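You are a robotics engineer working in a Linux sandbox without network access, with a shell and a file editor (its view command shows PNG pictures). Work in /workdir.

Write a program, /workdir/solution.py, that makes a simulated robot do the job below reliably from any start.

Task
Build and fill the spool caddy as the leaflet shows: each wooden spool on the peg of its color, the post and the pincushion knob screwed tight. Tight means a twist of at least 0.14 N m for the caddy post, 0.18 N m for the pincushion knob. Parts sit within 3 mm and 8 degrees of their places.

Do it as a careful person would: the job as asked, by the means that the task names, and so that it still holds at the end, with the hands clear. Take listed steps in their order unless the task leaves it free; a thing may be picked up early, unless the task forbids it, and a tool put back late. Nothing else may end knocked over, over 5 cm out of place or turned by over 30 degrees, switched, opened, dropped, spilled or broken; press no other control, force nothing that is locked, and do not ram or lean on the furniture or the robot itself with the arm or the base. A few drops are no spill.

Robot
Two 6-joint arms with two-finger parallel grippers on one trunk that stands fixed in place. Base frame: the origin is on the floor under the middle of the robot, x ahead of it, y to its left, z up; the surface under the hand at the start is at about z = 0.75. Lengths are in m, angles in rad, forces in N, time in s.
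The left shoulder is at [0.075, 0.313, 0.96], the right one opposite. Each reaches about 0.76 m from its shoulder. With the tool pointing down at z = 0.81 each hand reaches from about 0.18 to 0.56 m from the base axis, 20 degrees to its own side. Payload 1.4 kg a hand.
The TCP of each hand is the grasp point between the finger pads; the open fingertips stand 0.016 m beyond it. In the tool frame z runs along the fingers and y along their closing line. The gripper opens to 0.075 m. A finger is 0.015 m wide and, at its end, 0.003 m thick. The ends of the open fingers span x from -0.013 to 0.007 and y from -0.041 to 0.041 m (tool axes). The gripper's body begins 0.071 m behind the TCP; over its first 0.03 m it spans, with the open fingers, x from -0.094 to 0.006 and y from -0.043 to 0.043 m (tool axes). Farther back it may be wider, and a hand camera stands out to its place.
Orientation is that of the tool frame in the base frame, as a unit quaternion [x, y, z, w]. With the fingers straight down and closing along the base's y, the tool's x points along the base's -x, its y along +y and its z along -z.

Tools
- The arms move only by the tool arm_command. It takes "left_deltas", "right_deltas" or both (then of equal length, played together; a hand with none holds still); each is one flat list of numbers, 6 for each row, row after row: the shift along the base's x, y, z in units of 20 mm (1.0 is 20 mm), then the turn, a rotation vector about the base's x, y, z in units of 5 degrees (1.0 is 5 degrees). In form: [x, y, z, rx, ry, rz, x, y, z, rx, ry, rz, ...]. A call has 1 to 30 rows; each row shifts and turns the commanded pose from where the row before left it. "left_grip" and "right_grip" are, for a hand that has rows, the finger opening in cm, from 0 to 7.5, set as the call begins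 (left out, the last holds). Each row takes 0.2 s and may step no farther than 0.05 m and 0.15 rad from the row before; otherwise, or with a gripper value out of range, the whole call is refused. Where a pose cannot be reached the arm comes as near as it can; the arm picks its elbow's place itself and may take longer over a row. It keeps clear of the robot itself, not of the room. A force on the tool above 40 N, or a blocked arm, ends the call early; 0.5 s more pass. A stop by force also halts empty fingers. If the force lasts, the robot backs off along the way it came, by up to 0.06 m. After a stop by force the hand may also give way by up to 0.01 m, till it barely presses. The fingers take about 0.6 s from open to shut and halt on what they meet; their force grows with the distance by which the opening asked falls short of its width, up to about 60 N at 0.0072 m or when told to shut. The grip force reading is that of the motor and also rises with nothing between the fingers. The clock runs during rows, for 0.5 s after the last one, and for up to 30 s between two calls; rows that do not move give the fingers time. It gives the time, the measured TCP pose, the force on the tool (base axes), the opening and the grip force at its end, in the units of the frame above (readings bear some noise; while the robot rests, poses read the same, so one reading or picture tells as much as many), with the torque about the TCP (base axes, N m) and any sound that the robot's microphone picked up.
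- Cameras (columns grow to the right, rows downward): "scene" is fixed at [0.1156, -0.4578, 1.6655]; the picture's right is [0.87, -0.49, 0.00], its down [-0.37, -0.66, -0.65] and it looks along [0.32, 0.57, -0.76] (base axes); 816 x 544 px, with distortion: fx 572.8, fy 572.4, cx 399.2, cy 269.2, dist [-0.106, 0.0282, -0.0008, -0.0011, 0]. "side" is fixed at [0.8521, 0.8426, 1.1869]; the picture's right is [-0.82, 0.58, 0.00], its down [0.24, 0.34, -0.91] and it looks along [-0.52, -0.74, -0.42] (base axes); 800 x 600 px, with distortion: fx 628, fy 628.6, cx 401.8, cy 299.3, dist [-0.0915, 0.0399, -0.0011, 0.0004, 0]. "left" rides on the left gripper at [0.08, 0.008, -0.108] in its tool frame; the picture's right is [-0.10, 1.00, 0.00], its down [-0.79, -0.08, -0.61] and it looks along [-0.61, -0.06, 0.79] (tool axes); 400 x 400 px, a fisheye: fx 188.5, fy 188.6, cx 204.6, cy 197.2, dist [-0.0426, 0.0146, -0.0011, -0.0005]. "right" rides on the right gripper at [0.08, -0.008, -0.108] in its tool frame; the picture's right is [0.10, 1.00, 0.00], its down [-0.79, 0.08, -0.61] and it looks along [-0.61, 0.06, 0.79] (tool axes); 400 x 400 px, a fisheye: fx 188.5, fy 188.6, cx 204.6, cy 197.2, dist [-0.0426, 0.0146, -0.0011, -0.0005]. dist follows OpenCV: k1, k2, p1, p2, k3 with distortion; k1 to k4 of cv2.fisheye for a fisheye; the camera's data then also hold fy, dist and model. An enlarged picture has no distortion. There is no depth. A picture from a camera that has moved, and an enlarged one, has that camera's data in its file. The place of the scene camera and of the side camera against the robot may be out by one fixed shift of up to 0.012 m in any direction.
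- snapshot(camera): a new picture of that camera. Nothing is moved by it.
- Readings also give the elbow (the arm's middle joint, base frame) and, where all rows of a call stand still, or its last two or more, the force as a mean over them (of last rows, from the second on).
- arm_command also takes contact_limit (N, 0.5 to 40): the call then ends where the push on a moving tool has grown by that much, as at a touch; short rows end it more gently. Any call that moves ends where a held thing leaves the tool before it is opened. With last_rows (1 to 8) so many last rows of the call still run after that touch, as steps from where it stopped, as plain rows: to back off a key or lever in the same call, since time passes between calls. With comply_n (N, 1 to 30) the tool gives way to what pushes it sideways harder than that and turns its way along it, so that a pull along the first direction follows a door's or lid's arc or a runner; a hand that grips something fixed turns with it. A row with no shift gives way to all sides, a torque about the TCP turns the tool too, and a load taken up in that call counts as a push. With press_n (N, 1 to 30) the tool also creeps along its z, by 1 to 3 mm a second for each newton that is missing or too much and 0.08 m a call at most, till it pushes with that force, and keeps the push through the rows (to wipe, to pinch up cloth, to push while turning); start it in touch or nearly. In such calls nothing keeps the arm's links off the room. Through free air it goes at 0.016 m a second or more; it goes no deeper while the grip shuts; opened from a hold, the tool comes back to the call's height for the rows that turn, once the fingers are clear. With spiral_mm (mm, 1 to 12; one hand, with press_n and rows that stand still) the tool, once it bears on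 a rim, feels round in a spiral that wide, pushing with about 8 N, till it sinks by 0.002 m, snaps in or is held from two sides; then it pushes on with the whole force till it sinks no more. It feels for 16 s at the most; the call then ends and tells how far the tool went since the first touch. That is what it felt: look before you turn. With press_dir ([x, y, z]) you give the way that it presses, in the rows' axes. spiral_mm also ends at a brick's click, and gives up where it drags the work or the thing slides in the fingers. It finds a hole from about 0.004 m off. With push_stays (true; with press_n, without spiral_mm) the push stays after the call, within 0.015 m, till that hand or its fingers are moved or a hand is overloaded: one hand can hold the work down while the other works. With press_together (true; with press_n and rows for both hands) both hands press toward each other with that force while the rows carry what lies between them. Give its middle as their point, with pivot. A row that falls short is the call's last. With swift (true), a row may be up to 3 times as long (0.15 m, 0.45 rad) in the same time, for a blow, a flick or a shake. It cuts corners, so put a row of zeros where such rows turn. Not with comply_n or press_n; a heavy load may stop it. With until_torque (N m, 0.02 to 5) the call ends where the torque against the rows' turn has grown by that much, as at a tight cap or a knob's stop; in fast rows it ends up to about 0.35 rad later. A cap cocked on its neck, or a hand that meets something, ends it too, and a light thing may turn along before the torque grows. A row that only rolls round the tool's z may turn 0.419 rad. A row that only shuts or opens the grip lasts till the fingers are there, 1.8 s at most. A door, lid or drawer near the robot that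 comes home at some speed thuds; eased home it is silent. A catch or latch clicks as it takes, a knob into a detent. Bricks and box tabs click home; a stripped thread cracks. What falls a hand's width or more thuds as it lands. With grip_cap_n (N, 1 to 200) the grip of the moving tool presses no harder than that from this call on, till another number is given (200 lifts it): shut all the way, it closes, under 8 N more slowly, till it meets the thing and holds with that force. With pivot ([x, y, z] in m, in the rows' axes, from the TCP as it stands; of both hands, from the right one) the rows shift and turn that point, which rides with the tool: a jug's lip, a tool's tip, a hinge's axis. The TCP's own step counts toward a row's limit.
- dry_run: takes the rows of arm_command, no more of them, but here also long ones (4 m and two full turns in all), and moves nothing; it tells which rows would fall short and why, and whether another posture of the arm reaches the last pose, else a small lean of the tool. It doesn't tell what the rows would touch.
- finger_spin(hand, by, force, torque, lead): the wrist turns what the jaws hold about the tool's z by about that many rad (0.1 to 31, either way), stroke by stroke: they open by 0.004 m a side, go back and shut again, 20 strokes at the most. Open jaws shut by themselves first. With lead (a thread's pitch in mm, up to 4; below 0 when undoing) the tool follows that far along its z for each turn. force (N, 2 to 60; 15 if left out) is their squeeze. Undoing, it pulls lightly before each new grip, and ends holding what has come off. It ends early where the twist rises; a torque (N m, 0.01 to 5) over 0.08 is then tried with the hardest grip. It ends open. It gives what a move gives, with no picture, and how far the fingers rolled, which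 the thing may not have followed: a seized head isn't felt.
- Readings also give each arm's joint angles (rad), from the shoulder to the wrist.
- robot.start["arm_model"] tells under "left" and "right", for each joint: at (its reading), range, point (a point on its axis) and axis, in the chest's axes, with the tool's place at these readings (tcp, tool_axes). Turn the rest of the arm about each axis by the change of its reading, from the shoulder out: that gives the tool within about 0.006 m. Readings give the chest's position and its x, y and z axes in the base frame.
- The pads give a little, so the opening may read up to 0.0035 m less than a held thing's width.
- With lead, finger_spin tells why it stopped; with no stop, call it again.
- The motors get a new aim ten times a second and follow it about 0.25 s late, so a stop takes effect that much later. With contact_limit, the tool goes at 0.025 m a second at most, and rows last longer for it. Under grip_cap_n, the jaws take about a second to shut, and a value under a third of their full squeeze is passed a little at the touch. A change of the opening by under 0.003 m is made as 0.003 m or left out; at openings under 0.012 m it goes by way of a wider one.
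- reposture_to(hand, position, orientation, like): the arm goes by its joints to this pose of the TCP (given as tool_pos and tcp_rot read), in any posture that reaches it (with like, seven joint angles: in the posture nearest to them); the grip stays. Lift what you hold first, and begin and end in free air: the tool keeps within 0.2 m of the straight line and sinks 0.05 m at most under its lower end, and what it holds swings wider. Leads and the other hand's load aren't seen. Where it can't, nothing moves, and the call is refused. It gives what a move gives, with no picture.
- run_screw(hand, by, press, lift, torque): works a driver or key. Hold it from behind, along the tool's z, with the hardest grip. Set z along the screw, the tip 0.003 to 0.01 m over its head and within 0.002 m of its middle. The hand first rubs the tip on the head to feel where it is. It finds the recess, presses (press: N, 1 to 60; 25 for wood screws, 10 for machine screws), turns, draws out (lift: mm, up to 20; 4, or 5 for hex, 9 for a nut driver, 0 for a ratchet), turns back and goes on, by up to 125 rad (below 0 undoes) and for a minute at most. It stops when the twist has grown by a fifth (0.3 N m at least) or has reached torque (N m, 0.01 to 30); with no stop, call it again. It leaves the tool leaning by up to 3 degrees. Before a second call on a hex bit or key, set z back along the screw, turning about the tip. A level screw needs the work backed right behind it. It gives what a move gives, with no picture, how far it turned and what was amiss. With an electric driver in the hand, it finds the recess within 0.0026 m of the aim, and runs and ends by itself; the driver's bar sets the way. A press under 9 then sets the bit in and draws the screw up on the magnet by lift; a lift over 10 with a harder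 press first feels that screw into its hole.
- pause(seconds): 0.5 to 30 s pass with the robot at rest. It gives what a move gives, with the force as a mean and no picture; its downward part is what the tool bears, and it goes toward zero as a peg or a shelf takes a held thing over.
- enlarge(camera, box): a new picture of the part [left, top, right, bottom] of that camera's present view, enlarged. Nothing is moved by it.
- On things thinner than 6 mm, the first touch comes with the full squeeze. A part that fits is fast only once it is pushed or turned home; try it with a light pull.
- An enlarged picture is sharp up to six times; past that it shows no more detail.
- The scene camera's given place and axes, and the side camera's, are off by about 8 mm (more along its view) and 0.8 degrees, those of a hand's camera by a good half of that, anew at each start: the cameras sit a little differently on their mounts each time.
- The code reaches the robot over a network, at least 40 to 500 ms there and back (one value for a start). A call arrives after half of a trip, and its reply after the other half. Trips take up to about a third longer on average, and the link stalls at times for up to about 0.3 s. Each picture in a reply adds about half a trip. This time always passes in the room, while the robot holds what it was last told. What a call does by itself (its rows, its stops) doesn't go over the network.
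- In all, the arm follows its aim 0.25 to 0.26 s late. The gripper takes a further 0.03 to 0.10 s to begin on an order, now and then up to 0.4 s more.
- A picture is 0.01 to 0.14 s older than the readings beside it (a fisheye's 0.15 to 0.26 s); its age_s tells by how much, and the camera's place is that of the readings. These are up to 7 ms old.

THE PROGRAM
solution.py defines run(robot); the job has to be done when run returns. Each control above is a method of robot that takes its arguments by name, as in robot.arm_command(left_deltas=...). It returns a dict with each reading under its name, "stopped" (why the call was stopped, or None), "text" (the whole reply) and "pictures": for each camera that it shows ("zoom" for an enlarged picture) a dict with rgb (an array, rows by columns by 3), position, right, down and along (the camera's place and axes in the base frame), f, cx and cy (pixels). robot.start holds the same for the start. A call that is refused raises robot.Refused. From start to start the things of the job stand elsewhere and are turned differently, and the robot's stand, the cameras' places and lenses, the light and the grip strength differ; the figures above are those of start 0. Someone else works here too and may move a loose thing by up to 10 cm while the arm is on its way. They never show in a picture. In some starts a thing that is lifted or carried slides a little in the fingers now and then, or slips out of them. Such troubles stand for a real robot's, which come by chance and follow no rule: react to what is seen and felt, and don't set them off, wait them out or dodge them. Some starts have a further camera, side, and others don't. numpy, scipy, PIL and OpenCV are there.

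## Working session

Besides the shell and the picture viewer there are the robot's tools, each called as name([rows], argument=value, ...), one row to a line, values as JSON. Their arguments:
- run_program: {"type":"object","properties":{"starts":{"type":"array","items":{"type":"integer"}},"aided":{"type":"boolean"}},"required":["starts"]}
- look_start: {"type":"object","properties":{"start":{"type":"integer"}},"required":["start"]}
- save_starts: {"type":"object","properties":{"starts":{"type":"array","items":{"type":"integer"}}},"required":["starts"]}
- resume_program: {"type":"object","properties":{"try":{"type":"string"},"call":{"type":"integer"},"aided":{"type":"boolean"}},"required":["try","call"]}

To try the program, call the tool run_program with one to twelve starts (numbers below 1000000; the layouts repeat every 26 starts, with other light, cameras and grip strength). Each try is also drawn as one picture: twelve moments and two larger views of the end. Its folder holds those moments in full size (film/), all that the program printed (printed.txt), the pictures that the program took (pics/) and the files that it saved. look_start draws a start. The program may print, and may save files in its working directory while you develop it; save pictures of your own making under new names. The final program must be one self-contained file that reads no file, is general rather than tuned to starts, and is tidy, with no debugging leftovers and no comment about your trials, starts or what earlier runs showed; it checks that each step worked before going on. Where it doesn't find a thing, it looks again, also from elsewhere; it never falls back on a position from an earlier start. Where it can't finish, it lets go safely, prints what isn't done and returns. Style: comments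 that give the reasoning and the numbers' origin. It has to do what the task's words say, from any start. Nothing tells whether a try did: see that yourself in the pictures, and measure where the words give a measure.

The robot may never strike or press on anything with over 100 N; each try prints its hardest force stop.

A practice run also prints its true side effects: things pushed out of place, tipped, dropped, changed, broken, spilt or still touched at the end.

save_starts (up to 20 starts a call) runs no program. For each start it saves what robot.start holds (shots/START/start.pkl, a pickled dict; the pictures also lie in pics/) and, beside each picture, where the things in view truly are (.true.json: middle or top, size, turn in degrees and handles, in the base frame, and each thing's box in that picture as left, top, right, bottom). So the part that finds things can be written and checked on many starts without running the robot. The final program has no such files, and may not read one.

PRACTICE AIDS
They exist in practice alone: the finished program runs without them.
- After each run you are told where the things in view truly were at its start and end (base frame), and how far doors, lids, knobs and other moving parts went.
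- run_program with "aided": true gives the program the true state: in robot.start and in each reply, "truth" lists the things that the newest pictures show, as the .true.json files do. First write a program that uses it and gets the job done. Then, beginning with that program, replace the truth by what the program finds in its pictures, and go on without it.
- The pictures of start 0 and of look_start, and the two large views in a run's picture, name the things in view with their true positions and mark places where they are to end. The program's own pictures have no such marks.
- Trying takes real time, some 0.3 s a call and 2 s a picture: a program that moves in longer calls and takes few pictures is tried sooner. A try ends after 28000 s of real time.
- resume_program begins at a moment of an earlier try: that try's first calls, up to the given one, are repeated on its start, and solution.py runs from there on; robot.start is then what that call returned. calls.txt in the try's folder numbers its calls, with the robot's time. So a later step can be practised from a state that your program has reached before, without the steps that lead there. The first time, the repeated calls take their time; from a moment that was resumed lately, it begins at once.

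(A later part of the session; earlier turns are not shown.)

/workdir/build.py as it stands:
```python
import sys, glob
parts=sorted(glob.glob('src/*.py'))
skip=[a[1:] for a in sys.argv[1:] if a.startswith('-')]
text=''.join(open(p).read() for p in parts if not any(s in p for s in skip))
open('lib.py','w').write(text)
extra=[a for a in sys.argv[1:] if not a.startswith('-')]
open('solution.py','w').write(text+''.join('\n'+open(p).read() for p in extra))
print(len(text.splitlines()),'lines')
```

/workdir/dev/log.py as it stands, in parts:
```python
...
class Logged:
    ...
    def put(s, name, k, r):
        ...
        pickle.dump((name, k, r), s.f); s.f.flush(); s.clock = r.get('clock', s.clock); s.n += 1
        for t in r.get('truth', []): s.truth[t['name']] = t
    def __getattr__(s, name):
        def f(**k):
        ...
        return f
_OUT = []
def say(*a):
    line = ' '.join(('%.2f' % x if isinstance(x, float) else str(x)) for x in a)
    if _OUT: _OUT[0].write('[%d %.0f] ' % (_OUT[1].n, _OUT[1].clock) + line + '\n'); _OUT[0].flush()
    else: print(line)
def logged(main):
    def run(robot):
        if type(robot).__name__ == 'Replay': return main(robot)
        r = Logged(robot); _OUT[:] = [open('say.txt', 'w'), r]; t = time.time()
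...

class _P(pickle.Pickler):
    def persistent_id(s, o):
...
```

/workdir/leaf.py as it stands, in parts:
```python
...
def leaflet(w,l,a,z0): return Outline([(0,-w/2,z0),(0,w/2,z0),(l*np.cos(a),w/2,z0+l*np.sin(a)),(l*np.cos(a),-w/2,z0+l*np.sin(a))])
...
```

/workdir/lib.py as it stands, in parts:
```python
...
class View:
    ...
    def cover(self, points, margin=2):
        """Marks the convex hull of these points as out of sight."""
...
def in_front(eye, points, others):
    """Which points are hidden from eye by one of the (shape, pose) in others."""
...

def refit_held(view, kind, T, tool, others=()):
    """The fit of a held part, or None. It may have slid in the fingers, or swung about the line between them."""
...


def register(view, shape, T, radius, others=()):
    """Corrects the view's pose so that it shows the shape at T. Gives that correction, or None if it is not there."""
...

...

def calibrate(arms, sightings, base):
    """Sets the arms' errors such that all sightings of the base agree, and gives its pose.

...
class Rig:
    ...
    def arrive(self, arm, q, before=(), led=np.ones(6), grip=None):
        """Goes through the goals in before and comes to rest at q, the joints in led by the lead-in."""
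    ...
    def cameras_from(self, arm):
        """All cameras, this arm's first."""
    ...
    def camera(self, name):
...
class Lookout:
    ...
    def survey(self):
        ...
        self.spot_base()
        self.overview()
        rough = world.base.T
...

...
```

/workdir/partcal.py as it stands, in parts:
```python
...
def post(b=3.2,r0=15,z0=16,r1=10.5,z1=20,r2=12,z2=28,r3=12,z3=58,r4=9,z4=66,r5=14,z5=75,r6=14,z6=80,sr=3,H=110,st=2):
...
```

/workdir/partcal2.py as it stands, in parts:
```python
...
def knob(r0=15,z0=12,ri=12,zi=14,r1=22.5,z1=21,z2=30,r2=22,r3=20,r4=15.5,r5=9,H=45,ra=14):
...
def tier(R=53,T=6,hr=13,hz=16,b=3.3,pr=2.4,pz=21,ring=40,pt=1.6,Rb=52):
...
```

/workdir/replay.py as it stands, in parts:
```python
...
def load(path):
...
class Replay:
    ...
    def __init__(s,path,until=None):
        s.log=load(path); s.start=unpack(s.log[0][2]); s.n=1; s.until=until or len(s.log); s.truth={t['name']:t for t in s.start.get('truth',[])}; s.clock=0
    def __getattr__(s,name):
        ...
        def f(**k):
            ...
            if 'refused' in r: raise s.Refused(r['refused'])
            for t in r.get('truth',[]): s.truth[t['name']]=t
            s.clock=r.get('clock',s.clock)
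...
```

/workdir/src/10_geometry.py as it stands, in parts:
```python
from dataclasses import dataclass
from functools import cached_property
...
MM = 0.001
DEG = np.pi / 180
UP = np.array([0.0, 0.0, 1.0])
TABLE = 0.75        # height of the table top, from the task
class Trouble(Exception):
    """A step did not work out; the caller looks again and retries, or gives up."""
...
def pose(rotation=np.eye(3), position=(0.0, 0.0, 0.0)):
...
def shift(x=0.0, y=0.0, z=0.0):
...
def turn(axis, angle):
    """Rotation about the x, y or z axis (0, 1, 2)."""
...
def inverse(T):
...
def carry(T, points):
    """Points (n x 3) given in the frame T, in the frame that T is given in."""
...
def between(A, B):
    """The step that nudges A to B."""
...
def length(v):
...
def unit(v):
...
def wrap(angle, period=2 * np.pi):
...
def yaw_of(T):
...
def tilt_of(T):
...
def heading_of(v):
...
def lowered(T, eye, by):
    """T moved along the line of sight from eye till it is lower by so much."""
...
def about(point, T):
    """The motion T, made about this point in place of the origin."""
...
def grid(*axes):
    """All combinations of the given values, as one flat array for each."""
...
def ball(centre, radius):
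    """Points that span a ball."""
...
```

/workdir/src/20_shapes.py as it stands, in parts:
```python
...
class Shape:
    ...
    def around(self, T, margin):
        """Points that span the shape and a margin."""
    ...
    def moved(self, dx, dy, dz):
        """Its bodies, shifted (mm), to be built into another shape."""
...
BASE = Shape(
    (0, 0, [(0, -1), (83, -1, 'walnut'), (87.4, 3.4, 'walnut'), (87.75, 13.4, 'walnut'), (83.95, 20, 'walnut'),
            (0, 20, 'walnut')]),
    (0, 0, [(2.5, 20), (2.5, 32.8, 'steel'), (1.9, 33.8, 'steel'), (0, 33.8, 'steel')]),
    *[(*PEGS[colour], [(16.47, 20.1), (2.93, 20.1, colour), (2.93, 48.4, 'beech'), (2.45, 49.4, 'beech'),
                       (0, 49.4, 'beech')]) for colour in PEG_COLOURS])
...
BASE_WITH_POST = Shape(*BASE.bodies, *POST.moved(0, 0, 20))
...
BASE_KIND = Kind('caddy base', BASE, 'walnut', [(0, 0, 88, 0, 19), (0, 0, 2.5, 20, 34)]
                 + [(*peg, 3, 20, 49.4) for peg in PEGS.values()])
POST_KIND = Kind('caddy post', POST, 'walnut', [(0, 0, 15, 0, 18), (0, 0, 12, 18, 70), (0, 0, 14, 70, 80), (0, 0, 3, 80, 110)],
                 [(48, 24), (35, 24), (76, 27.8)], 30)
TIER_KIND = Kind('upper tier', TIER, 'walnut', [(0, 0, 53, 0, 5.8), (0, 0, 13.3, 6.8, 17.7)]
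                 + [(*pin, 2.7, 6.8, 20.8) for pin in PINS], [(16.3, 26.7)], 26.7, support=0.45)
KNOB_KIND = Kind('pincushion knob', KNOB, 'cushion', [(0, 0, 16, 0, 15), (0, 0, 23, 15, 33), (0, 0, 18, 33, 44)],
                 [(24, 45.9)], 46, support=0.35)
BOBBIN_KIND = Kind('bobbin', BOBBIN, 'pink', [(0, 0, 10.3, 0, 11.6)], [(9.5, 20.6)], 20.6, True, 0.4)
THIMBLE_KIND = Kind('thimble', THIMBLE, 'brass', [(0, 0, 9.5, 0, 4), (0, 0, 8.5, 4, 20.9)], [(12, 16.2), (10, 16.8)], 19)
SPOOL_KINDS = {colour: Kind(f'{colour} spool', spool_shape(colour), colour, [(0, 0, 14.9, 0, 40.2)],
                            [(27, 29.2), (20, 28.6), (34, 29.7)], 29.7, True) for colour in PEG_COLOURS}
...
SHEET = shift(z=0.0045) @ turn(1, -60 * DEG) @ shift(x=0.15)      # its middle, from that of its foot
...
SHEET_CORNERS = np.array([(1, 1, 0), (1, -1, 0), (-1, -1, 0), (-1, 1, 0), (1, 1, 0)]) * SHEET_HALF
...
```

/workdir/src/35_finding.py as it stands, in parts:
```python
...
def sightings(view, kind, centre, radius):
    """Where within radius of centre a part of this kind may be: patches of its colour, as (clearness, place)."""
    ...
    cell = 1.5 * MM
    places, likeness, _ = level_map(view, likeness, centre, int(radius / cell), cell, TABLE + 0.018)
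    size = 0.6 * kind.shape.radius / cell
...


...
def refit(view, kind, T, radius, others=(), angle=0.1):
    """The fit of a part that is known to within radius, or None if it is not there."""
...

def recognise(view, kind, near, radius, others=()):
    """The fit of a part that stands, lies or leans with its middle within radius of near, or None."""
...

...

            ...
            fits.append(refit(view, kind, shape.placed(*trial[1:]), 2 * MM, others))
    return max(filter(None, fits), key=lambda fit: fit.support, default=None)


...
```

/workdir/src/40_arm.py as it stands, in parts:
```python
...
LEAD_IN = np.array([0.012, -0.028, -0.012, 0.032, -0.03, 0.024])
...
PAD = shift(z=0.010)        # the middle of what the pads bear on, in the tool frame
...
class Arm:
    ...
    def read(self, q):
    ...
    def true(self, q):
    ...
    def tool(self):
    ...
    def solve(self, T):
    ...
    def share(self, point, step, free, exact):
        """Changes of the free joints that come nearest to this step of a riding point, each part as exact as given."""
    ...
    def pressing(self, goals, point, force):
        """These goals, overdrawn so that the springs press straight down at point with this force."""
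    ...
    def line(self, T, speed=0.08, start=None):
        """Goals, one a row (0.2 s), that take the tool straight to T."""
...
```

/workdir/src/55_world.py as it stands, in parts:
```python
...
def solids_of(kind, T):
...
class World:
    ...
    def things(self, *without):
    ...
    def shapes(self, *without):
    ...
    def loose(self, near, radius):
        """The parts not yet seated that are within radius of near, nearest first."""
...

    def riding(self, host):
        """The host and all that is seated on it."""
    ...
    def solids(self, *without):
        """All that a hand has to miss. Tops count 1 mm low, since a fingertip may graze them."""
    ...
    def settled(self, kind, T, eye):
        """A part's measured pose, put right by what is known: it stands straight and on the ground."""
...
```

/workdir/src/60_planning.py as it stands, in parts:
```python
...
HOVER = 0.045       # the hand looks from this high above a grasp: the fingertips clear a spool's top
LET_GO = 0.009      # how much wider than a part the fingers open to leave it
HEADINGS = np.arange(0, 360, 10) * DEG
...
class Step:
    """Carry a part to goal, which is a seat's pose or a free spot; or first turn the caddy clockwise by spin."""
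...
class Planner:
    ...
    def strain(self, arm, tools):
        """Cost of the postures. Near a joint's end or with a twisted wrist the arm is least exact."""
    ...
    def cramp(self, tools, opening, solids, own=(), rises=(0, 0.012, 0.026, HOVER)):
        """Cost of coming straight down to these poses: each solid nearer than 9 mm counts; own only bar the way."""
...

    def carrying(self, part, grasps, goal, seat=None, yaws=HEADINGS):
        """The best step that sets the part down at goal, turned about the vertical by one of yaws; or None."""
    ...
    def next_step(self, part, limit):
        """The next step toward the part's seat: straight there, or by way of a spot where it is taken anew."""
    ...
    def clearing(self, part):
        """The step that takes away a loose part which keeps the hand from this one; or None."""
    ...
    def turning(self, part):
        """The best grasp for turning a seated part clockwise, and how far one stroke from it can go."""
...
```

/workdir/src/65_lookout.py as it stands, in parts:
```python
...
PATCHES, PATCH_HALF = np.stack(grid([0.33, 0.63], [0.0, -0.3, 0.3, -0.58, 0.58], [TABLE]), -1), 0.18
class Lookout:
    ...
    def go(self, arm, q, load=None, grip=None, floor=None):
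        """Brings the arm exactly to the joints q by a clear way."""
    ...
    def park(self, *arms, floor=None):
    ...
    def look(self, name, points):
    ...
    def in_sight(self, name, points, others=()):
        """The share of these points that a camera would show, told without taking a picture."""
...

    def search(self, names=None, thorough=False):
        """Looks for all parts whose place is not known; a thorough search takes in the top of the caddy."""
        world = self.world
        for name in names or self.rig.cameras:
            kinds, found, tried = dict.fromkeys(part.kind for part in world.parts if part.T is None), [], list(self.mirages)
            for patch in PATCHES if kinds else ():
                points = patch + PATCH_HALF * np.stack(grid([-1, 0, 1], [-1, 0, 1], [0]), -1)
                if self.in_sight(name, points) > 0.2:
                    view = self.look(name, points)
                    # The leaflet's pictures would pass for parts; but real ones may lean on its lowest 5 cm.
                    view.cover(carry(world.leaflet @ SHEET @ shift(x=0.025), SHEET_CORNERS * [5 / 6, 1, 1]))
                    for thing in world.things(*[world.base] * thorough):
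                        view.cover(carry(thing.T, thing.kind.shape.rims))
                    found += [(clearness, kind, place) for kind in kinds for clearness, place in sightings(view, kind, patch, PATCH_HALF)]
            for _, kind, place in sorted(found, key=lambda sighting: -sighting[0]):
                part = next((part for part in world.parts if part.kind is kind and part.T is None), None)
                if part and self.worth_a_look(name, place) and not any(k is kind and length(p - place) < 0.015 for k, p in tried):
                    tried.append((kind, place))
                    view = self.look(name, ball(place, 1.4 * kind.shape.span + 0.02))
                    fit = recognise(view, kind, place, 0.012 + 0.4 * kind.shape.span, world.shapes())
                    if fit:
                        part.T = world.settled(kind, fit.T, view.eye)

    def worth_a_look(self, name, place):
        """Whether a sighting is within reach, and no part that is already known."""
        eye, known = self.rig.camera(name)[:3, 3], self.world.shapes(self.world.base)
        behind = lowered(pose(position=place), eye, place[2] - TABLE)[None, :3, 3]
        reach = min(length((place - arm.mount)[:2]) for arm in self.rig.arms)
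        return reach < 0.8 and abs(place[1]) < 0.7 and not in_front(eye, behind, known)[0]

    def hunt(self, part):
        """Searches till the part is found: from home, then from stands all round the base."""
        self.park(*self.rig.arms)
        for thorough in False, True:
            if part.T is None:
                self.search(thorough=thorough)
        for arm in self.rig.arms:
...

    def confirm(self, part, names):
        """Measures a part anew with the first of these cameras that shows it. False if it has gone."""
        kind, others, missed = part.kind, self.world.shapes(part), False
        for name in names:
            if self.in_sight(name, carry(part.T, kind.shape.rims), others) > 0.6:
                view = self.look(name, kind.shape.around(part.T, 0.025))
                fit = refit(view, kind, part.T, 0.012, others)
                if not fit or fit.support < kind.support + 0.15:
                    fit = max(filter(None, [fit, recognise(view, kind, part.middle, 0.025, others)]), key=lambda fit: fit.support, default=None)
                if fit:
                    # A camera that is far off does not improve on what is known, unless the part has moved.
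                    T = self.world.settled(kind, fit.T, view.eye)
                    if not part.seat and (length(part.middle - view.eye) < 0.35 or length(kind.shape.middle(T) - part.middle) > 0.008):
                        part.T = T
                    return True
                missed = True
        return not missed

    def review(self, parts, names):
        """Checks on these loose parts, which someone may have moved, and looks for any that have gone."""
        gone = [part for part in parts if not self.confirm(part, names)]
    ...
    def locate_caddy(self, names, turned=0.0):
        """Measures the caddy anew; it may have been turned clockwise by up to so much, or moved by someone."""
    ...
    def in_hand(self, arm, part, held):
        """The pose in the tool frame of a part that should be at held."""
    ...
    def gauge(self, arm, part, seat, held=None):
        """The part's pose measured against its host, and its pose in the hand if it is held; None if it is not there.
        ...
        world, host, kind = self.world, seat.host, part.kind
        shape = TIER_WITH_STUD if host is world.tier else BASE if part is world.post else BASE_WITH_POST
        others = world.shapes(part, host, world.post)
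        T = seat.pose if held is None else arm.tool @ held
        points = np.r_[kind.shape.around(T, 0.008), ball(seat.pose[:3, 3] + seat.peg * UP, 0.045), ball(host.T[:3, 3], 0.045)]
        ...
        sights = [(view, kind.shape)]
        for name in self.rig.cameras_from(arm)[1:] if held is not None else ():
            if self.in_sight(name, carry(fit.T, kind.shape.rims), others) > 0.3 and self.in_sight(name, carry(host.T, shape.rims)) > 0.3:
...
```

```bash
cd /workdir && cat > edit.py <<'E'
def sub(p, *pairs):
    p='/workdir/src/'+p if '/' not in p else p
    s=open(p).read()
    for a,b in pairs:
        assert s.count(a)==1,(p,a,s.count(a))
        s=s.replace(a,b)
    open(p,'w').write(s)
def swap(p, start, end, new):
    """replace from start marker up to (not including) end marker"""
    p='/workdir/src/'+p if '/' not in p else p
    s=open(p).read(); assert s.count(start)==1,(start,s.count(start)); a=s.index(start); b=s.index(end,a+1) if end else len(s)
    open(p,'w').write(s[:a]+new+s[b:])
E
python3 - <<'E'
from edit import *
sub('35_finding.py',("int(radius / cell), cell, TABLE + 0.018)","int(radius / cell), cell, centre[2] + 0.018)"))
swap('65_lookout.py',"    def search(self, names","    def hunt(self",'''    def search(self, names=None, thorough=False):
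        """Looks for all parts whose place is not known; a thorough search takes in the tops of base and tier."""
        world = self.world
        patches = [(None, centre, PATCH_HALF) for centre in PATCHES]
        patches += [(host, host.T[:3, 3] + top * UP, host.kind.shape.radius)
                    for host, top in ((world.base, 0.02), (world.tier, 0.007)) if thorough and host.T is not None]
        for name in names or self.rig.cameras:
            kinds = dict.fromkeys(part.kind for part in world.parts if part.T is None)
            found = [sighting for patch in patches if kinds for sighting in self.scan(name, kinds, *patch)]
            tried = list(self.mirages)
            for _, kind, place, host in sorted(found, key=lambda sighting: -sighting[0]):
                part = next((part for part in world.parts if part.kind is kind and part.T is None), None)
                eye = self.rig.camera(name)[:3, 3]
                known = in_front(eye, lowered(pose(position=place), eye, 0.017)[None, :3, 3], world.shapes(host))[0]
                if part and not known and not any(other is kind and length(spot - place) < 0.015 for other, spot in tried):
                    tried.append((kind, place))
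                    view = self.look(name, ball(place, 1.4 * kind.shape.span + 0.02))
                    fit = recognise(view, kind, place, 0.012 + 0.4 * kind.shape.span, world.shapes())
                    if fit:
                        part.T = world.settled(kind, fit.T, view.eye)

    def scan(self, name, kinds, host, centre, half):
        """Sightings within reach on one patch of the table, or of a host's top: (clearness, kind, place, host)."""
        points = centre + half * np.stack(grid([-1, 0, 1], [-1, 0, 1], [0]), -1)
        if self.in_sight(name, points) < 0.2:
            return []
        view = self.look(name, points)
        # The leaflet's pictures would pass for parts; but real ones may lean on its lowest 5 cm.
        view.cover(carry(self.world.leaflet @ SHEET @ shift(x=0.025), SHEET_CORNERS * [5 / 6, 1, 1]))
        for thing in self.world.things(host):
            if thing.middle[2] > centre[2]:
                view.cover(carry(thing.T, thing.kind.shape.rims))
        return [(clearness, kind, place, host) for kind in kinds for clearness, place in sightings(view, kind, centre, half)
                if abs(place[1]) < 0.7 and any(length((place - arm.mount)[:2]) < 0.8 for arm in self.rig.arms)]

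''')
swap('65_lookout.py',"    def confirm(self","    def review(self",'''    def confirm(self, part, names):
        """Measures a part anew with the first of these cameras that shows it. False if it has gone."""
        kind, others, missed = part.kind, self.world.shapes(part), False
        for name in names:
            if self.in_sight(name, carry(part.T, kind.shape.rims), others) < 0.6:
                continue
            view = self.look(name, kind.shape.around(part.T, 0.025))
            fit = refit(view, kind, part.T, 0.006 if part.seat else 0.012, others)
            if not part.seat and not (fit and fit.support > kind.support + 0.15):
                fit = best_fit(fit, recognise(view, kind, part.middle, 0.025, others))
            if fit:
                # A camera that is far off does not improve on what is known, unless the part has moved.
                T = self.world.settled(kind, fit.T, view.eye)
                if not part.seat and (length(part.middle - view.eye) < 0.35 or length(kind.shape.middle(T) - part.middle) > 0.008):
                    part.T = T
                return True
            missed = True
        return not missed

''')
sub('65_lookout.py',
("BASE if part is world.post else BASE_WITH_POST","BASE_WITH_POST if world.post.tight else BASE"),
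('''        others = world.shapes(part, host, world.post)
''','''        others = world.shapes(part, host, world.post if world.post.tight else None)
'''),
("self.rig.cameras_from(arm)[1:] if held is not None else ():","self.rig.cameras_from(arm)[1:]:"))
s=open('src/35_finding.py').read()
s=s.replace("    return max(filter(None, fits), key=lambda fit: fit.support, default=None)\n","    return best_fit(*fits)\n")
s=s.replace("def recognise(view,",'''def best_fit(*fits):
    return max(filter(None, fits), key=lambda fit: fit.support, default=None)


def recognise(view,''')
open('src/35_finding.py','w').write(s)
sub('60_planning.py',
('''    def carrying(self, part, grasps''','''    def adjusted(self, part, grasp, before):
        """The grasp, planned for the part at before, moved along to where it now is; None if that will not do."""
        if part.T is None:
            return None
        arm, middle, axis = grasp.arm, part.kind.shape.middle(before), part.T[:3, 2]
        axis = -axis if part.kind.either_end and axis @ before[:3, 2] < 0 else axis
        swing = (wrap(yaw_of(part.T) - yaw_of(before), np.pi / 2) if part.kind is TIER_KIND
                 else heading_of(axis) - heading_of(before[:3, 2]) if tilt_of(before) > 15 * DEG else 0.0)
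        tools = (pose(position=part.middle) @ turn(2, swing) @ pose(position=-middle) @ grasp.tool)[None]
        cost = self.strain(arm, tools) + self.cramp(tools, grasp.opening, self.solids(arm, part), solids_of(part.kind, part.T))
        alike = length(part.middle - middle) < 0.012 and axis @ before[:3, 2] > np.cos(10 * DEG)
        return replace(grasp, tool=tools[0], cost=0.0) if alike and cost[0] < grasp.cost + 1.5 else None

    def carrying(self, part, grasps'''))
sub('10_geometry.py',("from dataclasses import dataclass","from dataclasses import dataclass, replace"))
E
cat > src/70_job.py <<'E'


# ---------------------------------------------------------------------------------------------
# The job.
# ---------------------------------------------------------------------------------------------

SQUEEZE = 0.009     # asking for this much less than a part's width gives the full grip
GAP = 0.003         # a part is lined up this far above the tip of its peg
THREAD = 0.0032     # post and knob rest this high until they are screwed down, which takes three turns
# How closely a correction has to meet the wanted shift (m) and turn (rad): tilt matters less than place.
EXACT = np.array([1e-4, 1e-4, 1e-4, 0.01, 0.01, 0.01])


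def misplacement(part, T, target):
    """The step from the part's pose T to target. Only the tier's yaw counts, and that by quarter turns."""
    yaw = wrap(yaw_of(target) - yaw_of(T), np.pi / 2) if part.kind is TIER_KIND else 0.0
    return np.r_[target[:3, 3] - T[:3, 3], np.cross(T[:3, 2], UP)[:2], yaw]


class Job:
    def __init__(self, robot):
        self.rig, self.world = Rig(robot), World()
        self.planner = Planner(self.world, self.rig.arms)
        self.lookout = Lookout(self.rig, self.world, self.planner)
        self.carried = None     # the step whose part is in a hand
        self.upset = False      # whether something went wrong and has not been cleared up

    # Small moves.

    def hover(self, grasp):
        self.lookout.park(*(arm for arm in self.rig.arms if arm is not grasp.arm))
        self.lookout.go(grasp.arm, grasp.arm.solve(shift(z=HOVER) @ grasp.tool), grip=grasp.opening)

    def descend(self, arm, tool):
        q = arm.solve(tool)
        self.rig.arrive(arm, q, arm.line(arm.true(q + LEAD_IN), 0.06))

    def rise(self, arm, by=HOVER, speed=0.06):
        self.rig.move(arm, arm.line(shift(z=by) @ arm.true(arm.goal), speed))

    def let_go(self, grasp):
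        self.carried = None
        self.rig.move(grasp.arm, grip=grasp.width + LET_GO)
        self.rise(grasp.arm)

    # Taking a part and putting it somewhere.

    def take(self, step):
        """Picks the step's part up. False if a close look shows that the step has to be planned anew."""
        part, arm, before = step.part, step.grasp.arm, step.part.T
        self.hover(step.grasp)
        self.lookout.review(self.world.loose(part.middle, 0.22), self.rig.cameras_from(arm))
        step.grasp = grasp = self.planner.adjusted(part, step.grasp, before)
        if not grasp:
            return False
        self.descend(arm, grasp.tool)
        self.rig.move(arm, grip=grasp.width - SQUEEZE)
        if not arm.holding:
            self.lookout.mirages.append((part.kind, part.middle))
            part.T = None
            raise Trouble(f'the fingers missed the {part.kind.name}')
        self.carried = step
        self.rise(arm)
        grasp.held = self.lookout.in_hand(arm, part, grasp.held)
        return True

    def bring(self, step):
        """Carries the part to just above its goal. It may slide on the way, and the plan then follows."""
        part, grasp, arm = step.part, step.grasp, step.grasp.arm
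        yaws = HEADINGS if tilt_of(step.goal) < 15 * DEG else np.array([0, -10, 10]) * DEG
        for _ in range(3):
            plan = self.planner.carrying(part, [grasp], step.goal, step.seat, yaws)
            if not plan:
                break
            above = shift(z=step.seat.peg + 0.014 if step.seat else 0.03) @ plan.goal
            self.lookout.go(arm, arm.solve(above @ inverse(grasp.held)), (part, grasp.held))
            planned, grasp.held = grasp.held, self.lookout.in_hand(arm, part, grasp.held)
            if length((planned - grasp.held)[:3, 3]) < 0.005 and length((planned - grasp.held)[:3, 2]) < 6 * DEG:
                step.goal = plan.goal
                return
        raise Trouble(f'the {part.kind.name} sits badly in the hand')

    def set_down(self, step):
        """Sets the part on the ground, aiming a millimetre low so that it does not drop."""
        self.descend(step.grasp.arm, shift(z=-MM) @ step.goal @ inverse(step.grasp.held))
        step.part.T = step.goal
        self.let_go(step.grasp)

    def measure(self, step):
        """The step that would take the held part to its seat, and where its foot is."""
        arm = step.grasp.arm
        T, held = self.lookout.gauge(arm, step.part, step.seat, step.grasp.held) if arm.holding else (None, None)
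        if T is None:
            raise Trouble(f'the {step.part.kind.name} is not to be seen in the hand')
        step.grasp.held = held
        return misplacement(step.part, T, step.seat.pose), (arm.tool @ held)[:3, 3]

    def line_up(self, step, aside):
        """Brings the part's bore over the peg, or aside of it toward the camera. Gives its height over the seat."""
        arm, exact = step.grasp.arm, EXACT * [1, 1, 1, 1, 1, 1 if step.part.kind is TIER_KIND else 100]
        for tries in range(7):
            move, foot = self.measure(step)
            height = -move[2]
            move[:3] += (step.seat.peg + GAP) * UP + aside * unit((self.rig.camera(arm.name)[:3, 3] - foot) * [1, 1, 0])
            # Bores find their pegs from about 1.1 mm off.
            if length(move[:2]) < (0.45 if tries < 4 else 0.8) * MM and abs(move[2]) < 2 * MM and length(move[3:]) < (2 if tries < 4 else 3) * DEG:
                return height, foot
            if length(move[:3]) > 0.03 or length(move[3:]) > 12 * DEG:
                break
            # The shoulder's yaw has the most play, so it is left alone in small corrections.
            free = np.r_[length(move[:2]) > 0.004 or length(move[3:]) > 3 * DEG, np.ones(5)]
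            self.rig.arrive(arm, np.where(free, arm.now + arm.share(foot, move, free, exact), arm.goal), led=free)
        raise Trouble(f'the {step.part.kind.name} cannot be lined up with its peg')

    def put_on(self, step):
        part, seat, arm = step.part, step.seat, step.grasp.arm
        for aside in 0.0, MM, -MM:
            height, foot = self.line_up(step, aside)
            # The first 5 mm onto the peg. A joint that would have to turn round, and so lose its place, stays still.
            down = np.r_[0, 0, seat.peg - 0.005 - height, 0, 0, 0]
            onward = arm.share(foot, down, np.ones(6), EXACT) * arm.way > 0
            self.rig.move(arm, np.linspace(arm.goal, arm.goal + arm.share(foot, down, onward, EXACT), 4)[1:])
            move, _ = self.measure(step)
            if -move[2] < seat.peg - 0.0025 and length(move[:2]) < 0.0025:
                break
            self.rise(arm, 0.012)
        else:
            raise Trouble(f'the {part.kind.name} does not go onto its peg')
        self.rise(arm, move[2] + (THREAD if part.press else 0) - MM, 0.03)
        part.seat, part.T = seat, seat.pose
        self.let_go(step.grasp)
        self.inspect(arm, part, THREAD if part.press else 0.0)

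    def inspect(self, arm, part, height):
        """Makes sure that a part which was let go sits on its seat, at this height."""
        T, _ = self.lookout.gauge(arm, part, part.seat)
        if T is None:
            self.lookout.park(arm)
            sits = self.lookout.confirm(part, self.rig.cameras)
        else:
            off = misplacement(part, T, shift(z=height) @ part.seat.pose)
            sits = length(off[:2]) < 2.5 * MM and abs(off[2]) < 2.5 * MM and length(off[3:]) < 6 * DEG
            part.T = part.seat.pose @ turn(2, -off[5])
        if not sits:
            part.seat, part.T = None, T
            raise Trouble(f'the {part.kind.name} does not sit right')

    # Turning, clockwise only: that is what tightens, so turning the caddy undoes nothing.

    def reach_for(self, part):
        """Puts the open fingers round a seated part. Gives the grasp and how far a stroke from it can go."""
        for _ in range(3):
            (grasp, sweep), before = self.planner.turning(part), part.middle
            self.hover(grasp)
            self.lookout.locate_caddy(self.rig.cameras_from(grasp.arm))
            if length(part.middle - before) < 0.008:
                grasp.tool = pose(position=part.middle - before) @ grasp.tool
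                self.descend(grasp.arm, grasp.tool)
                return grasp, sweep
        raise Trouble('the caddy does not stay in one place')

    def stroke(self, grasp, angle, press=0.0):
        """Grips, turns, lets go and comes back. Gives how far the caddy turned along."""
        arm, base, centre = grasp.arm, self.world.base, (grasp.tool @ PAD)[:3, 3]
        if length((base.T[:3, 3] - centre)[:2]) > 0.008:
            raise Trouble('the caddy has shifted')
        arc = arm.solve(about(centre, turn(2, np.linspace(0, -angle, int(angle / 0.11) + 2))) @ grasp.tool)
        self.rig.move(arm, grip=grasp.width - SQUEEZE, settle=1)
        if not arm.holding:
            raise Trouble('the fingers missed what they were to turn')
        self.rig.move(arm, np.r_[arm.pressing(np.r_[arc[:1], arc, arc[-1:]], centre, press), arc[-1:]], settle=0)
        self.rig.move(arm, grip=grasp.opening, settle=1)
        self.rig.move(arm, arc[::-1], settle=1)
        yaw = yaw_of(base.T)
        self.lookout.locate_caddy(self.rig.cameras_from(arm), angle)
        return wrap(yaw - yaw_of(base.T))

    def screw(self, part):
        """Turns the part until the whole caddy turns with it, though it is pressed onto the table."""
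        grasp, sweep = self.reach_for(part)
        for turned in np.arange(0, 6 * 360 * DEG, sweep):
            if self.stroke(grasp, sweep, part.press) > 25 * DEG:
                break
            # Long past three turns it is the fingers that slip, at about 0.3 N m or more. If the caddy
            # follows them once it is not pressed, that shows that the thread is home.
            if turned > 4 * 360 * DEG and self.stroke(grasp, sweep) > 25 * DEG:
                self.stroke(grasp, sweep, part.press)
                break
        else:
            raise Trouble(f'the {part.kind.name} does not get tight')
        self.rise(grasp.arm)
        T, _ = self.lookout.gauge(grasp.arm, part, part.seat)
        if T is not None and (T - part.seat.pose)[2, 3] > THREAD / 2:
            raise Trouble(f'the {part.kind.name} binds before it is down')
        part.tight = True

    def turn_caddy(self, angle):
        grasp, sweep = self.reach_for(self.world.knob if self.world.knob.tight else self.world.post)
        while angle > 8 * DEG:
            # The hand's give and the slip of the pads lose about 4 degrees a stroke.
            turned = self.stroke(grasp, min(angle + 4 * DEG, sweep))
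            if turned < 3 * DEG:
                raise Trouble('the caddy does not turn')
            angle -= turned
        self.rise(grasp.arm)

    # The whole.

    def install(self, part):
        """Takes a part to its seat in as many steps as that needs."""
        for steps in range(8):
            if part.seat:
                return part.done or self.screw(part)
            if part.T is None:
                self.lookout.hunt(part)
            # With each step taken, a more awkward move is accepted rather than yet another step.
            step = self.planner.next_step(part, 4 + steps) or self.planner.slack and self.planner.clearing(part)
            if not step:
                raise Trouble(f'no hand can get at the {part.kind.name}')
            if step.spin:
                self.turn_caddy(step.spin)
            elif self.take(step):
                self.bring(step)
                self.put_on(step) if step.seat else self.set_down(step)
        raise Trouble(f'the {part.kind.name} does not get any nearer to its seat')

    def unload(self):
        """Sets down what a hand still holds after a mishap: on a free spot, or else where it was taken."""
        step, grasp, arm = self.carried, self.carried.grasp, self.carried.grasp.arm
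        self.rig.move(arm)
        if not arm.holding:
            step.part.T, self.carried = None, None
            return
        self.rise(arm, 0.035)
        with suppress(Trouble):
            self.lookout.locate_caddy(self.rig.cameras)
            grasp.held = self.lookout.in_hand(arm, step.part, grasp.held)
        self.carried = self.planner.aside(step.part, [grasp]) or Step(step.part, grasp, grasp.tool @ grasp.held, 0.0)
        self.lookout.go(arm, arm.solve(shift(z=0.03) @ self.carried.goal @ inverse(grasp.held)), (step.part, grasp.held))
        self.set_down(self.carried)

    def recover(self):
        """Gets the hands empty and clear, and takes stock."""
        if self.carried:
            self.unload()
        for arm in self.rig.arms:
            if arm.tool[2, 3] < TABLE + 0.2:
                if arm.holding:
                    self.rig.move(arm, grip=arm.opening + 0.004 + LET_GO)
                self.rise(arm)
        self.lookout.park(*self.rig.arms)
        if self.surveyed:
            self.lookout.locate_caddy(self.rig.cameras, np.pi / 2)
            self.lookout.review(self.world.loose(self.world.base.middle, np.inf), self.rig.cameras)
        self.upset = False

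    def persist(self, task, *arguments, attempts=5):
        """Tries a task till it works, clearing up in between and planning a little differently each time."""
        for attempt in range(attempts):
            self.planner.whim, self.planner.slack = 0.4 * attempt, 0.002 * attempt
            try:
                if self.upset:
                    self.recover()
                task(*arguments)
                return True
            except Trouble as trouble:
                print(f'Setback: {trouble}.')
                self.upset = True
        return False

    def turn_back(self, yaw):
        """Turns the caddy on till it faces as it did."""
        angle = (yaw_of(self.world.base.T) - yaw) % (2 * np.pi)
        if abs(wrap(angle)) > 20 * DEG:
            self.turn_caddy(angle)

    def run(self):
        world = self.world
        self.surveyed = False
        self.surveyed = self.persist(self.lookout.survey, attempts=3)
        if self.surveyed:
            yaw = yaw_of(world.base.T)
            # A second round makes up for what went wrong in the first, or was upset later.
            for _ in range(2):
                for part in world.parts:
                    if not part.done and world.ready_for(part):
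                        self.persist(self.install, part)
                if world.knob.tight:
                    self.persist(self.turn_back, yaw)
                self.persist(self.check, attempts=2)
                if all(part.done for part in world.parts):
                    break
        undone = [part.kind.name for part in world.parts if not part.done]
        print('Not done: ' + ', '.join(undone) + '.' if undone else 'The caddy is built and filled.')

    def check(self):
        """With the hands clear, makes sure that all that only sits on its peg is still there."""
        self.recover()
        for part in self.world.parts:
            if part.seat and not part.press and part is not self.world.tier and not self.lookout.confirm(part, self.rig.cameras):
                part.seat, part.T = None, None


def run(robot):
    Job(robot).run()
E
python3 - <<'E'
from edit import *
sub('10_geometry.py',("from dataclasses import","from contextlib import suppress\nfrom dataclasses import"))
sub('55_world.py',('''    def riding(self, host):''','''    def ready_for(self, part):
        """Whether what the part rests on is in place."""
        below = self.post if part is self.tier else part.seats[0].host
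        return below is self.base or below.done

    def riding(self, host):'''))
E
python3 build.py && python3 -c "import lib"; cat lab2.py | head -30; python3 - <<'E'
import json
print(json.load(open('/workdir/shots/4/pics/000_scene.true.json'))['things'][0])
E
```

```text
2085 lines
from lib import *
import lib, time
from views import views, STARTS
from mont import mont
np.set_printoptions(precision=2, suppress=True, linewidth=200)
def kind_of(name):
    w=name.split()[0]
    return SPOOL_KINDS.get(w) or {'caddy post':POST_KIND,'upper caddy tier':TIER_KIND,'pincushion knob':KNOB_KIND,'brass thimble':THIMBLE_KIND,'pink-wound steel bobbin':BOBBIN_KIND}.get(name)
def draw(view, items, k=1):
    im = cv2.resize(view.rgb[..., ::-1], None, fx=k, fy=k, interpolation=cv2.INTER_CUBIC)
    for shape, T in items:
        for u in visible_edges(view, shape, T, [i for i in items if i[1] is not T and hasattr(i[0], 'cast')], 5)[1]:
            cv2.circle(im, tuple(np.round(((u + 0.5) * k - 0.5) * 16).astype(int).tolist()), 14, (255, 255, 0), -1, cv2.LINE_AA, 4)
    return im
{'name': 'caddy base', 'centre': [0.521, 0.018, 0.775], 'size': [0.176, 0.176, 0.05], 'yaw': -92.0, 'tilt': 0, 'foot_top_z': [0.75, 0.8], 'box': [302, 274, 412, 369]}
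```

```bash
cd /workdir && python3 - <<'E'
s=open('dev/log.py').read(); a=s.index('class _P(')
s=s[:a]+'''_KINDS = {k.name: k for k in [BASE_KIND, POST_KIND, TIER_KIND, KNOB_KIND, BOBBIN_KIND, THIMBLE_KIND, *SPOOL_KINDS.values()]}
class _P(pickle.Pickler):
    def persistent_id(s, o):
        if o is s.robot: return 'robot'
        if isinstance(o, Kind): return 'k:' + o.name
        if isinstance(o, np.ndarray) and o.dtype == np.uint8 and o.ndim == 3: return 'z:%d,%d,%d' % o.shape
        if isinstance(o, (type, Shape, type(say))):
            for k, v in globals().items():
                if v is o and k[0] != '_': return 'g:' + k
class _U(pickle.Unpickler):
    def persistent_load(s, k):
        return s.robot if k == 'robot' else _KINDS[k[2:]] if k[0] == 'k' else np.zeros(eval(k[2:]), np.uint8) if k[0] == 'z' else globals()[k[2:]]
def save_state(robot, name, state):
    if not _OUT: return
    with open('state_%s.pkl' % name, 'wb') as f:
        p = _P(f); p.robot = robot; p.dump(state)
    say('STATE', name, 'after call', robot.n - 1)
def load_state(robot, path):
    u = _U(open(path, 'rb')); u.robot = robot; return u.load()
'''
s=s.replace("    else: print(line)","    else: builtins.print('[%d]' % _REPLAY[0].n if _REPLAY else '', line)").replace("_OUT = []","_OUT, _REPLAY = [], []")
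s=s.replace("if type(robot).__name__ == 'Replay': return main(robot)","if type(robot).__name__ == 'Replay': _REPLAY[:] = [robot]; return main(robot)")
s=s.replace("for t in r.get('truth', []): s.truth[t['name']] = t","for t in r.get('truth', []): s.truth[t['name'] + (str(t['centre']) if 'bobbin' in t['name'] else '')] = t")
open('dev/log.py','w').write(s)
s=open('replay.py').read()
s=s.replace("s.truth={t['name']:t for t","s.truth={t['name'] + (str(t['centre']) if 'bobbin' in t['name'] else ''):t for t").replace("s.truth[t['name']]=t","s.truth[t['name'] + (str(t['centre']) if 'bobbin' in t['name'] else '')]=t")
open('replay.py','w').write(s)
E
cat > dev/trace.py <<'E'
MAX_SETBACKS, RESUME, ONLY_SURVEY = 12, None, False
_U6 = np.repeat([1000, 1 / DEG], 3)
_N = {'setbacks': 0}
class Enough(BaseException): pass
def print(*a):
    say('PRINT', *a); builtins.print(*a)
    if str(a[0]).startswith('Setback'):
        _N['setbacks'] += 1
        if _N['setbacks'] >= MAX_SETBACKS: raise Enough()
def after(cls, name):
    def deco(f):
        old = getattr(cls, name) if cls else globals()[name]
        def new(*a, **k):
            t = time.process_time(); r = old(*a, **k); _N['cpu'] = time.process_time() - t; f(r, *a, **k); return r
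        setattr(cls, name, new) if cls else globals().__setitem__(name, new)
    return deco
def short(part): return part.kind.name.replace(' spool', '').split()[-1]
def where(part): return 'none' if part.T is None else '%s t%.0f' % ((part.middle * 1000).round().astype(int), tilt_of(part.T) / DEG)
def vs_truth(look, part):
    truth = look.rig.robot.truth
    if 'caddy base' not in truth or part.T is None: return ''
    word = {'upper tier': 'tier', 'caddy post': 'post'}.get(part.kind.name, part.kind.name.split()[0])
    cands = [t for t in truth.values() if word in t['name'].split()]
    if not cands: return '?'
    b = truth['caddy base']; B = shift(*b['centre'][:2], TABLE) @ turn(2, b['yaw'] * DEG)
    p = carry(shift(*(B - look.world.base.T)[:3, 3]), part.middle[None])[0]
    t = min(cands, key=lambda t: length(p - t['centre']))
    return 'err %s t%d' % (((p - t['centre']) * 1000).round().astype(int), t['tilt'])
@after(Lookout, 'overview')
def _(r, s):
    w = s.world; rel = inverse(w.base.T) @ w.leaflet
    say('overview base', w.base.T[:2, 3] * 1000, yaw_of(w.base.T) / DEG, 'true', [s.rig.robot.truth.get('caddy base', {}).get(k) for k in ('centre', 'yaw')], 'leaflet', w.leaflet[:2, 3] * 1000, yaw_of(w.leaflet) / DEG,
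        'boards', [(b[:2, 3] * 1000).round().tolist() + [round(yaw_of(b) / DEG)] for b in w.boards], 'true', [(t['centre'][:2], t['yaw']) for t in s.rig.robot.truth.values() if 'board' in t['name']])
@after(None, 'calibrate')
def _(r, arms, sightings, base):
    for arm, own in zip(arms, sightings):
        e = np.array([between(arm.true(q - arm.play * way) @ arm.camera @ seen, r) * _U6 for q, way, seen, w in own])
        say('calib', arm.name, len(own), 'rms', np.sqrt((e ** 2).mean(0)), 'offset', arm.offset * 1000)
@after(Lookout, 'search')
def _(r, s, names=None, thorough=False):
    say('search', names, thorough, 'cpu', _N['cpu'], '; '.join('%s %s' % (short(p), vs_truth(s, p) or where(p)) for p in s.world.parts if not p.seat))
@after(Lookout, 'confirm')
def _(r, s, part, names):
    if not r: say('  GONE', short(part), where(part))
@after(Planner, 'next_step')
def _(r, s, part, limit):
    if not r: return say('plan', short(part), where(part), 'NONE')
    t = r.grasp.tool
    say('plan', short(part), where(part), r.grasp.arm.name, 'cost', float(r.cost), 'spin %.0f' % (r.spin / DEG) if r.spin else 'seat' if r.seat else 'stage %s t%.0f' % (r.goal[:2, 3], tilt_of(r.goal) / DEG),
        'pitch %.0f open %.0f' % (np.arctan2(-t[2, 0], -t[2, 2]) / DEG, r.grasp.opening * 1000), 'q', r.grasp.arm.solve(t), 'cpu', _N['cpu'])
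@after(Planner, 'adjusted')
def _(r, s, part, grasp, before):
    say('  hover', 'gone' if part.T is None else (part.middle - part.kind.shape.middle(before)) * 1000, where(part), 'ok' if r else 'REPLAN')
@after(Job, 'descend')
def _(r, s, arm, tool): say('  down err', between(tool, arm.tool)[:3] * 1000, 'F', arm.force)
@after(Lookout, 'in_hand')
def _(r, s, arm, part, held): say('  held', (r - held)[:3, 3] * 1000, 'swing %.1f' % (length((r - held)[:3, 2]) / DEG), 'open %.1f/%.1f' % (arm.opening * 1000, arm.grip * 1000), 'sup', _N.get('sup'))
@after(None, 'refit_held')
def _(r, *a): _N['sup'] = r and float(r.support)
@after(None, 'register')
def _(r, *a): _N['reg'] = _N.get('reg', '') + ('+' if r is not None else '-')
@after(Lookout, 'gauge')
def _(r, s, arm, part, seat, held=None):
    reg = _N.pop('reg', '')
    if r[0] is None: return say('  gauge NONE', reg)
    m = -misplacement(part, r[0], seat.pose) * _U6; R = turn(2, -heading_of(-arm.tool[:3, 0] + arm.tool[:3, 2]))[:3, :3]
    say('  gauge' if held is not None else '  inspect', R @ m[:3], 'lean', R @ m[3:], reg, 'sup', _N['sup'] if held is not None else '', 'dheld', (r[1] - held)[:3, 3] * 1000 if held is not None else '')
@after(Job, 'stroke')
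def _(r, s, grasp, angle, press=0.0):
    tr = s.rig.robot.truth
    say('  stroke %.0f' % (angle / DEG), press, 'caddy %.1f' % (r / DEG), 'off', (s.world.base.T - grasp.tool @ PAD)[:2, 3] * 1000, [tr[k]['yaw'] for k in ('caddy base', 'caddy post', 'upper caddy tier', 'pincushion knob') if k in tr])
@after(Job, 'persist')
def _(r, s, task, *a, **k):
    if r and a and isinstance(a[0], Thing): save_state(s.rig.robot, str(s.world.parts.index(a[0])), s)
    if r and task.__name__ == 'new' or task.__name__ == 'survey':
        save_state(s.rig.robot, 'survey', s)
        if ONLY_SURVEY: raise Enough()
@logged
def run(robot):
    try:
        if robot.start['clock'] > 1:
            job = load_state(robot, RESUME); job.lookout.survey = lambda: None
        else: job = Job(robot)
        _N['job'] = job
        job.run()
    except Enough: say('ENOUGH')
E
sed -i 's/job.lookout.survey = lambda: None/Lookout.survey = lambda s: None/' dev/trace.py
echo "MAX_SETBACKS = 3" > dev/opt.py; python3 build.py dev/log.py dev/trace.py dev/opt.py && python3 -c "import solution"
```

```text
2085 lines
```

run_program(starts=[4], aided=true)

```text
start 4: the program ran to its end; ended at 193 s after 163 calls; force stops 1, the hardest at 40 N; side effects: sc post is still touched; picture: runs/018_start4/film.png
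truly, at the start (base frame, m): caddy base middle [0.521, 0.018, 0.775], turned -92.0 degrees; green wooden spool middle [0.46, 0.307, 0.779], turned -169.0 degrees; white wooden spool middle [0.472, 0.248, 0.779], turned -169.0 degrees; red wooden spool middle [0.609, 0.278, 0.779], turned 176.0 degrees; purple wooden spool middle [0.519, 0.318, 0.779], turned -169.0 degrees; yellow wooden spool middle [0.531, 0.26, 0.779], turned -169.0 degrees; blue wooden spool middle [0.681, 0.319, 0.77], turned 92.0 degrees; orange wooden spool middle [0.525, 0.471, 0.77], turned 166.0 degrees; upper caddy tier middle [0.498, -0.155, 0.769], turned -90.0 degrees; pink-wound steel bobbin middle [0.442, -0.285, 0.765], turned -82.0 degrees; pink-wound steel bobbin middle [0.51, -0.297, 0.765], turned 20.0 degrees; pink-wound steel bobbin middle [0.3, -0.035, 0.756], turned -26.0 degrees; brass thimble middle [0.588, -0.299, 0.77], turned 146.0 degrees; caddy post middle [0.331, 0.377, 0.764], turned 156.0 degrees; pincushion knob middle [0.768, -0.232, 0.772], turned 23.0 degrees; spool board middle [0.531, 0.26, 0.754], turned -79.0 degrees
truly, at the end (base frame, m): caddy base middle [0.521, 0.018, 0.775], turned -92.0 degrees; green wooden spool middle [0.46, 0.307, 0.779], turned -169.0 degrees; white wooden spool middle [0.472, 0.248, 0.779], turned -169.0 degrees; red wooden spool middle [0.609, 0.278, 0.779], turned 176.0 degrees; purple wooden spool middle [0.519, 0.318, 0.779], turned -169.0 degrees; yellow wooden spool middle [0.531, 0.26, 0.779], turned -169.0 degrees; blue wooden spool middle [0.681, 0.319, 0.77], turned 92.0 degrees; orange wooden spool middle [0.525, 0.471, 0.77], turned 166.0 degrees; upper caddy tier middle [0.498, -0.155, 0.769], turned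 -90.0 degrees; pink-wound steel bobbin middle [0.442, -0.285, 0.765], turned -82.0 degrees; pink-wound steel bobbin middle [0.51, -0.297, 0.765], turned 20.0 degrees; pink-wound steel bobbin middle [0.3, -0.035, 0.756], turned -26.0 degrees; brass thimble middle [0.588, -0.299, 0.77], turned 146.0 degrees; caddy post middle [0.339, 0.382, 0.803], turned -23.0 degrees; pincushion knob middle [0.768, -0.232, 0.772], turned 23.0 degrees; spool board middle [0.531, 0.26, 0.754], turned -79.0 degrees
Setback: the left arm was stopped: stopped in row 4 (left hand): the held thing left the tool; the commanded pose is now the measured one.
Setback: the left arm was stopped: stopped in row 6 (left hand): the force on the tool passed its limit at 40 N (the readings are from after the stop); the commanded pose is now the measured one.
Setback: the caddy post is not to be seen in the hand.
```

```bash
cd /workdir; cut -c1-420 runs/018_start4/say.txt
```

```text
[13 6] overview base [523.35  13.07] -91.15 true [[0.521, 0.018, 0.775], -92.0] leaflet [659.03  30.54] 0.02 boards [[531.0, 255.0, 11], [589.0, -201.0, 27], [57.0, 558.0, 1]] true [([0.531, 0.26], -79.0)]
[59 96] calib left 9 rms [0.31 0.18 0.26 0.04 0.05 0.06] offset [  5.39   9.66  -0.18   4.39   1.94 -46.69]
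[59 96] calib right 9 rms [0.21 0.23 0.3  0.05 0.05 0.03] offset [-7.49  6.28 -3.76 -0.52 46.28 14.5 ]
[67 96] overview base [520.08  21.38] -91.08 true [[0.521, 0.018, 0.775], -92.0] leaflet [655.62  38.68] 0.05 boards [[527.0, 263.0, 11], [556.0, -212.0, 1], [53.0, 568.0, 0]] true [([0.531, 0.26], -79.0), ([0.54, -0.195], -90.0)]
[94 96] search None False cpu 18.52 post err [-2 -2  0] t91; green err [-1  0  0] t0; yellow err [-2  0  0] t0; orange err [-3  0  0] t0; red err [-2  0  0] t0; white err [170  97  -6] t0; purple err [-2  0  0] t0; blue err [-2  2  0] t0; tier err [2 0 0] t0; knob err [2 2 0] t0; bobbin err [ 1 -2  0] t0; bobbin err [-5 -5 -9] t0; bobbin err [3 0 0] t0; thimble err [ 3  1 -1] t0
[94 96] STATE survey after call 93
[94 96] plan post [328 379 764] t91 left cost 1.54 seat pitch -45 open 53 q [-0.29  0.59  1.03 -0.16  0.77  1.77] cpu 0.67
[99 129]   hover [ 0.77 -0.68  0.78] [328 378 765] t93 ok
[100 133]   down err [ 2.06 -0.49  8.81] F [-3.2 -2.5 18.1]
[103 138] PRINT Setback: the left arm was stopped: stopped in row 4 (left hand): the held thing left the tool; the commanded pose is now the measured one.
[131 146] search None False cpu 2.11 post err [-2 -2  1] t91; green err [-2  0  0] t0; yellow err [-2  0  0] t0; orange err [-2  1  0] t0; red err [-2  0  0] t0; white err [170  97  -6] t0; purple err [-2  0  0] t0; blue err [-2  2  0] t0; tier err [1 0 0] t0; knob err [2 2 0] t0; bobbin err [ 0 -2  0] t0; bobbin err [-5 -5 -9] t0; bobbin err [3 0 0] t0; thimble err [ 3  1 -1] t0
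[131 146] plan post [334 380 765] t90 left cost 1.10 seat pitch -45 open 44 q [-0.28  0.6   1.01 -0.15  0.77  1.77] cpu 0.60
[136 163]   hover [ 0.83 -0.43  0.36] [335 380 765] t93 ok
[138 166] PRINT Setback: the left arm was stopped: stopped in row 6 (left hand): the force on the tool passed its limit at 40 N (the readings are from after the stop); the commanded pose is now the measured one.
[155 173] plan post [335 380 765] t93 left cost 1.19 seat pitch -45 open 44 q [-0.28  0.59  1.02 -0.16  0.77  1.79] cpu 0.59
[160 186]   hover [-0.19 -0.18  0.51] [334 379 766] t94 ok
[161 190]   down err [ 7.74 -3.49  7.68] F [ 1.4 -2.2 14.5]
[164 193] PRINT Setback: the caddy post is not to be seen in the hand.
[164 193] ENOUGH
[164 193] real time 417.40
```

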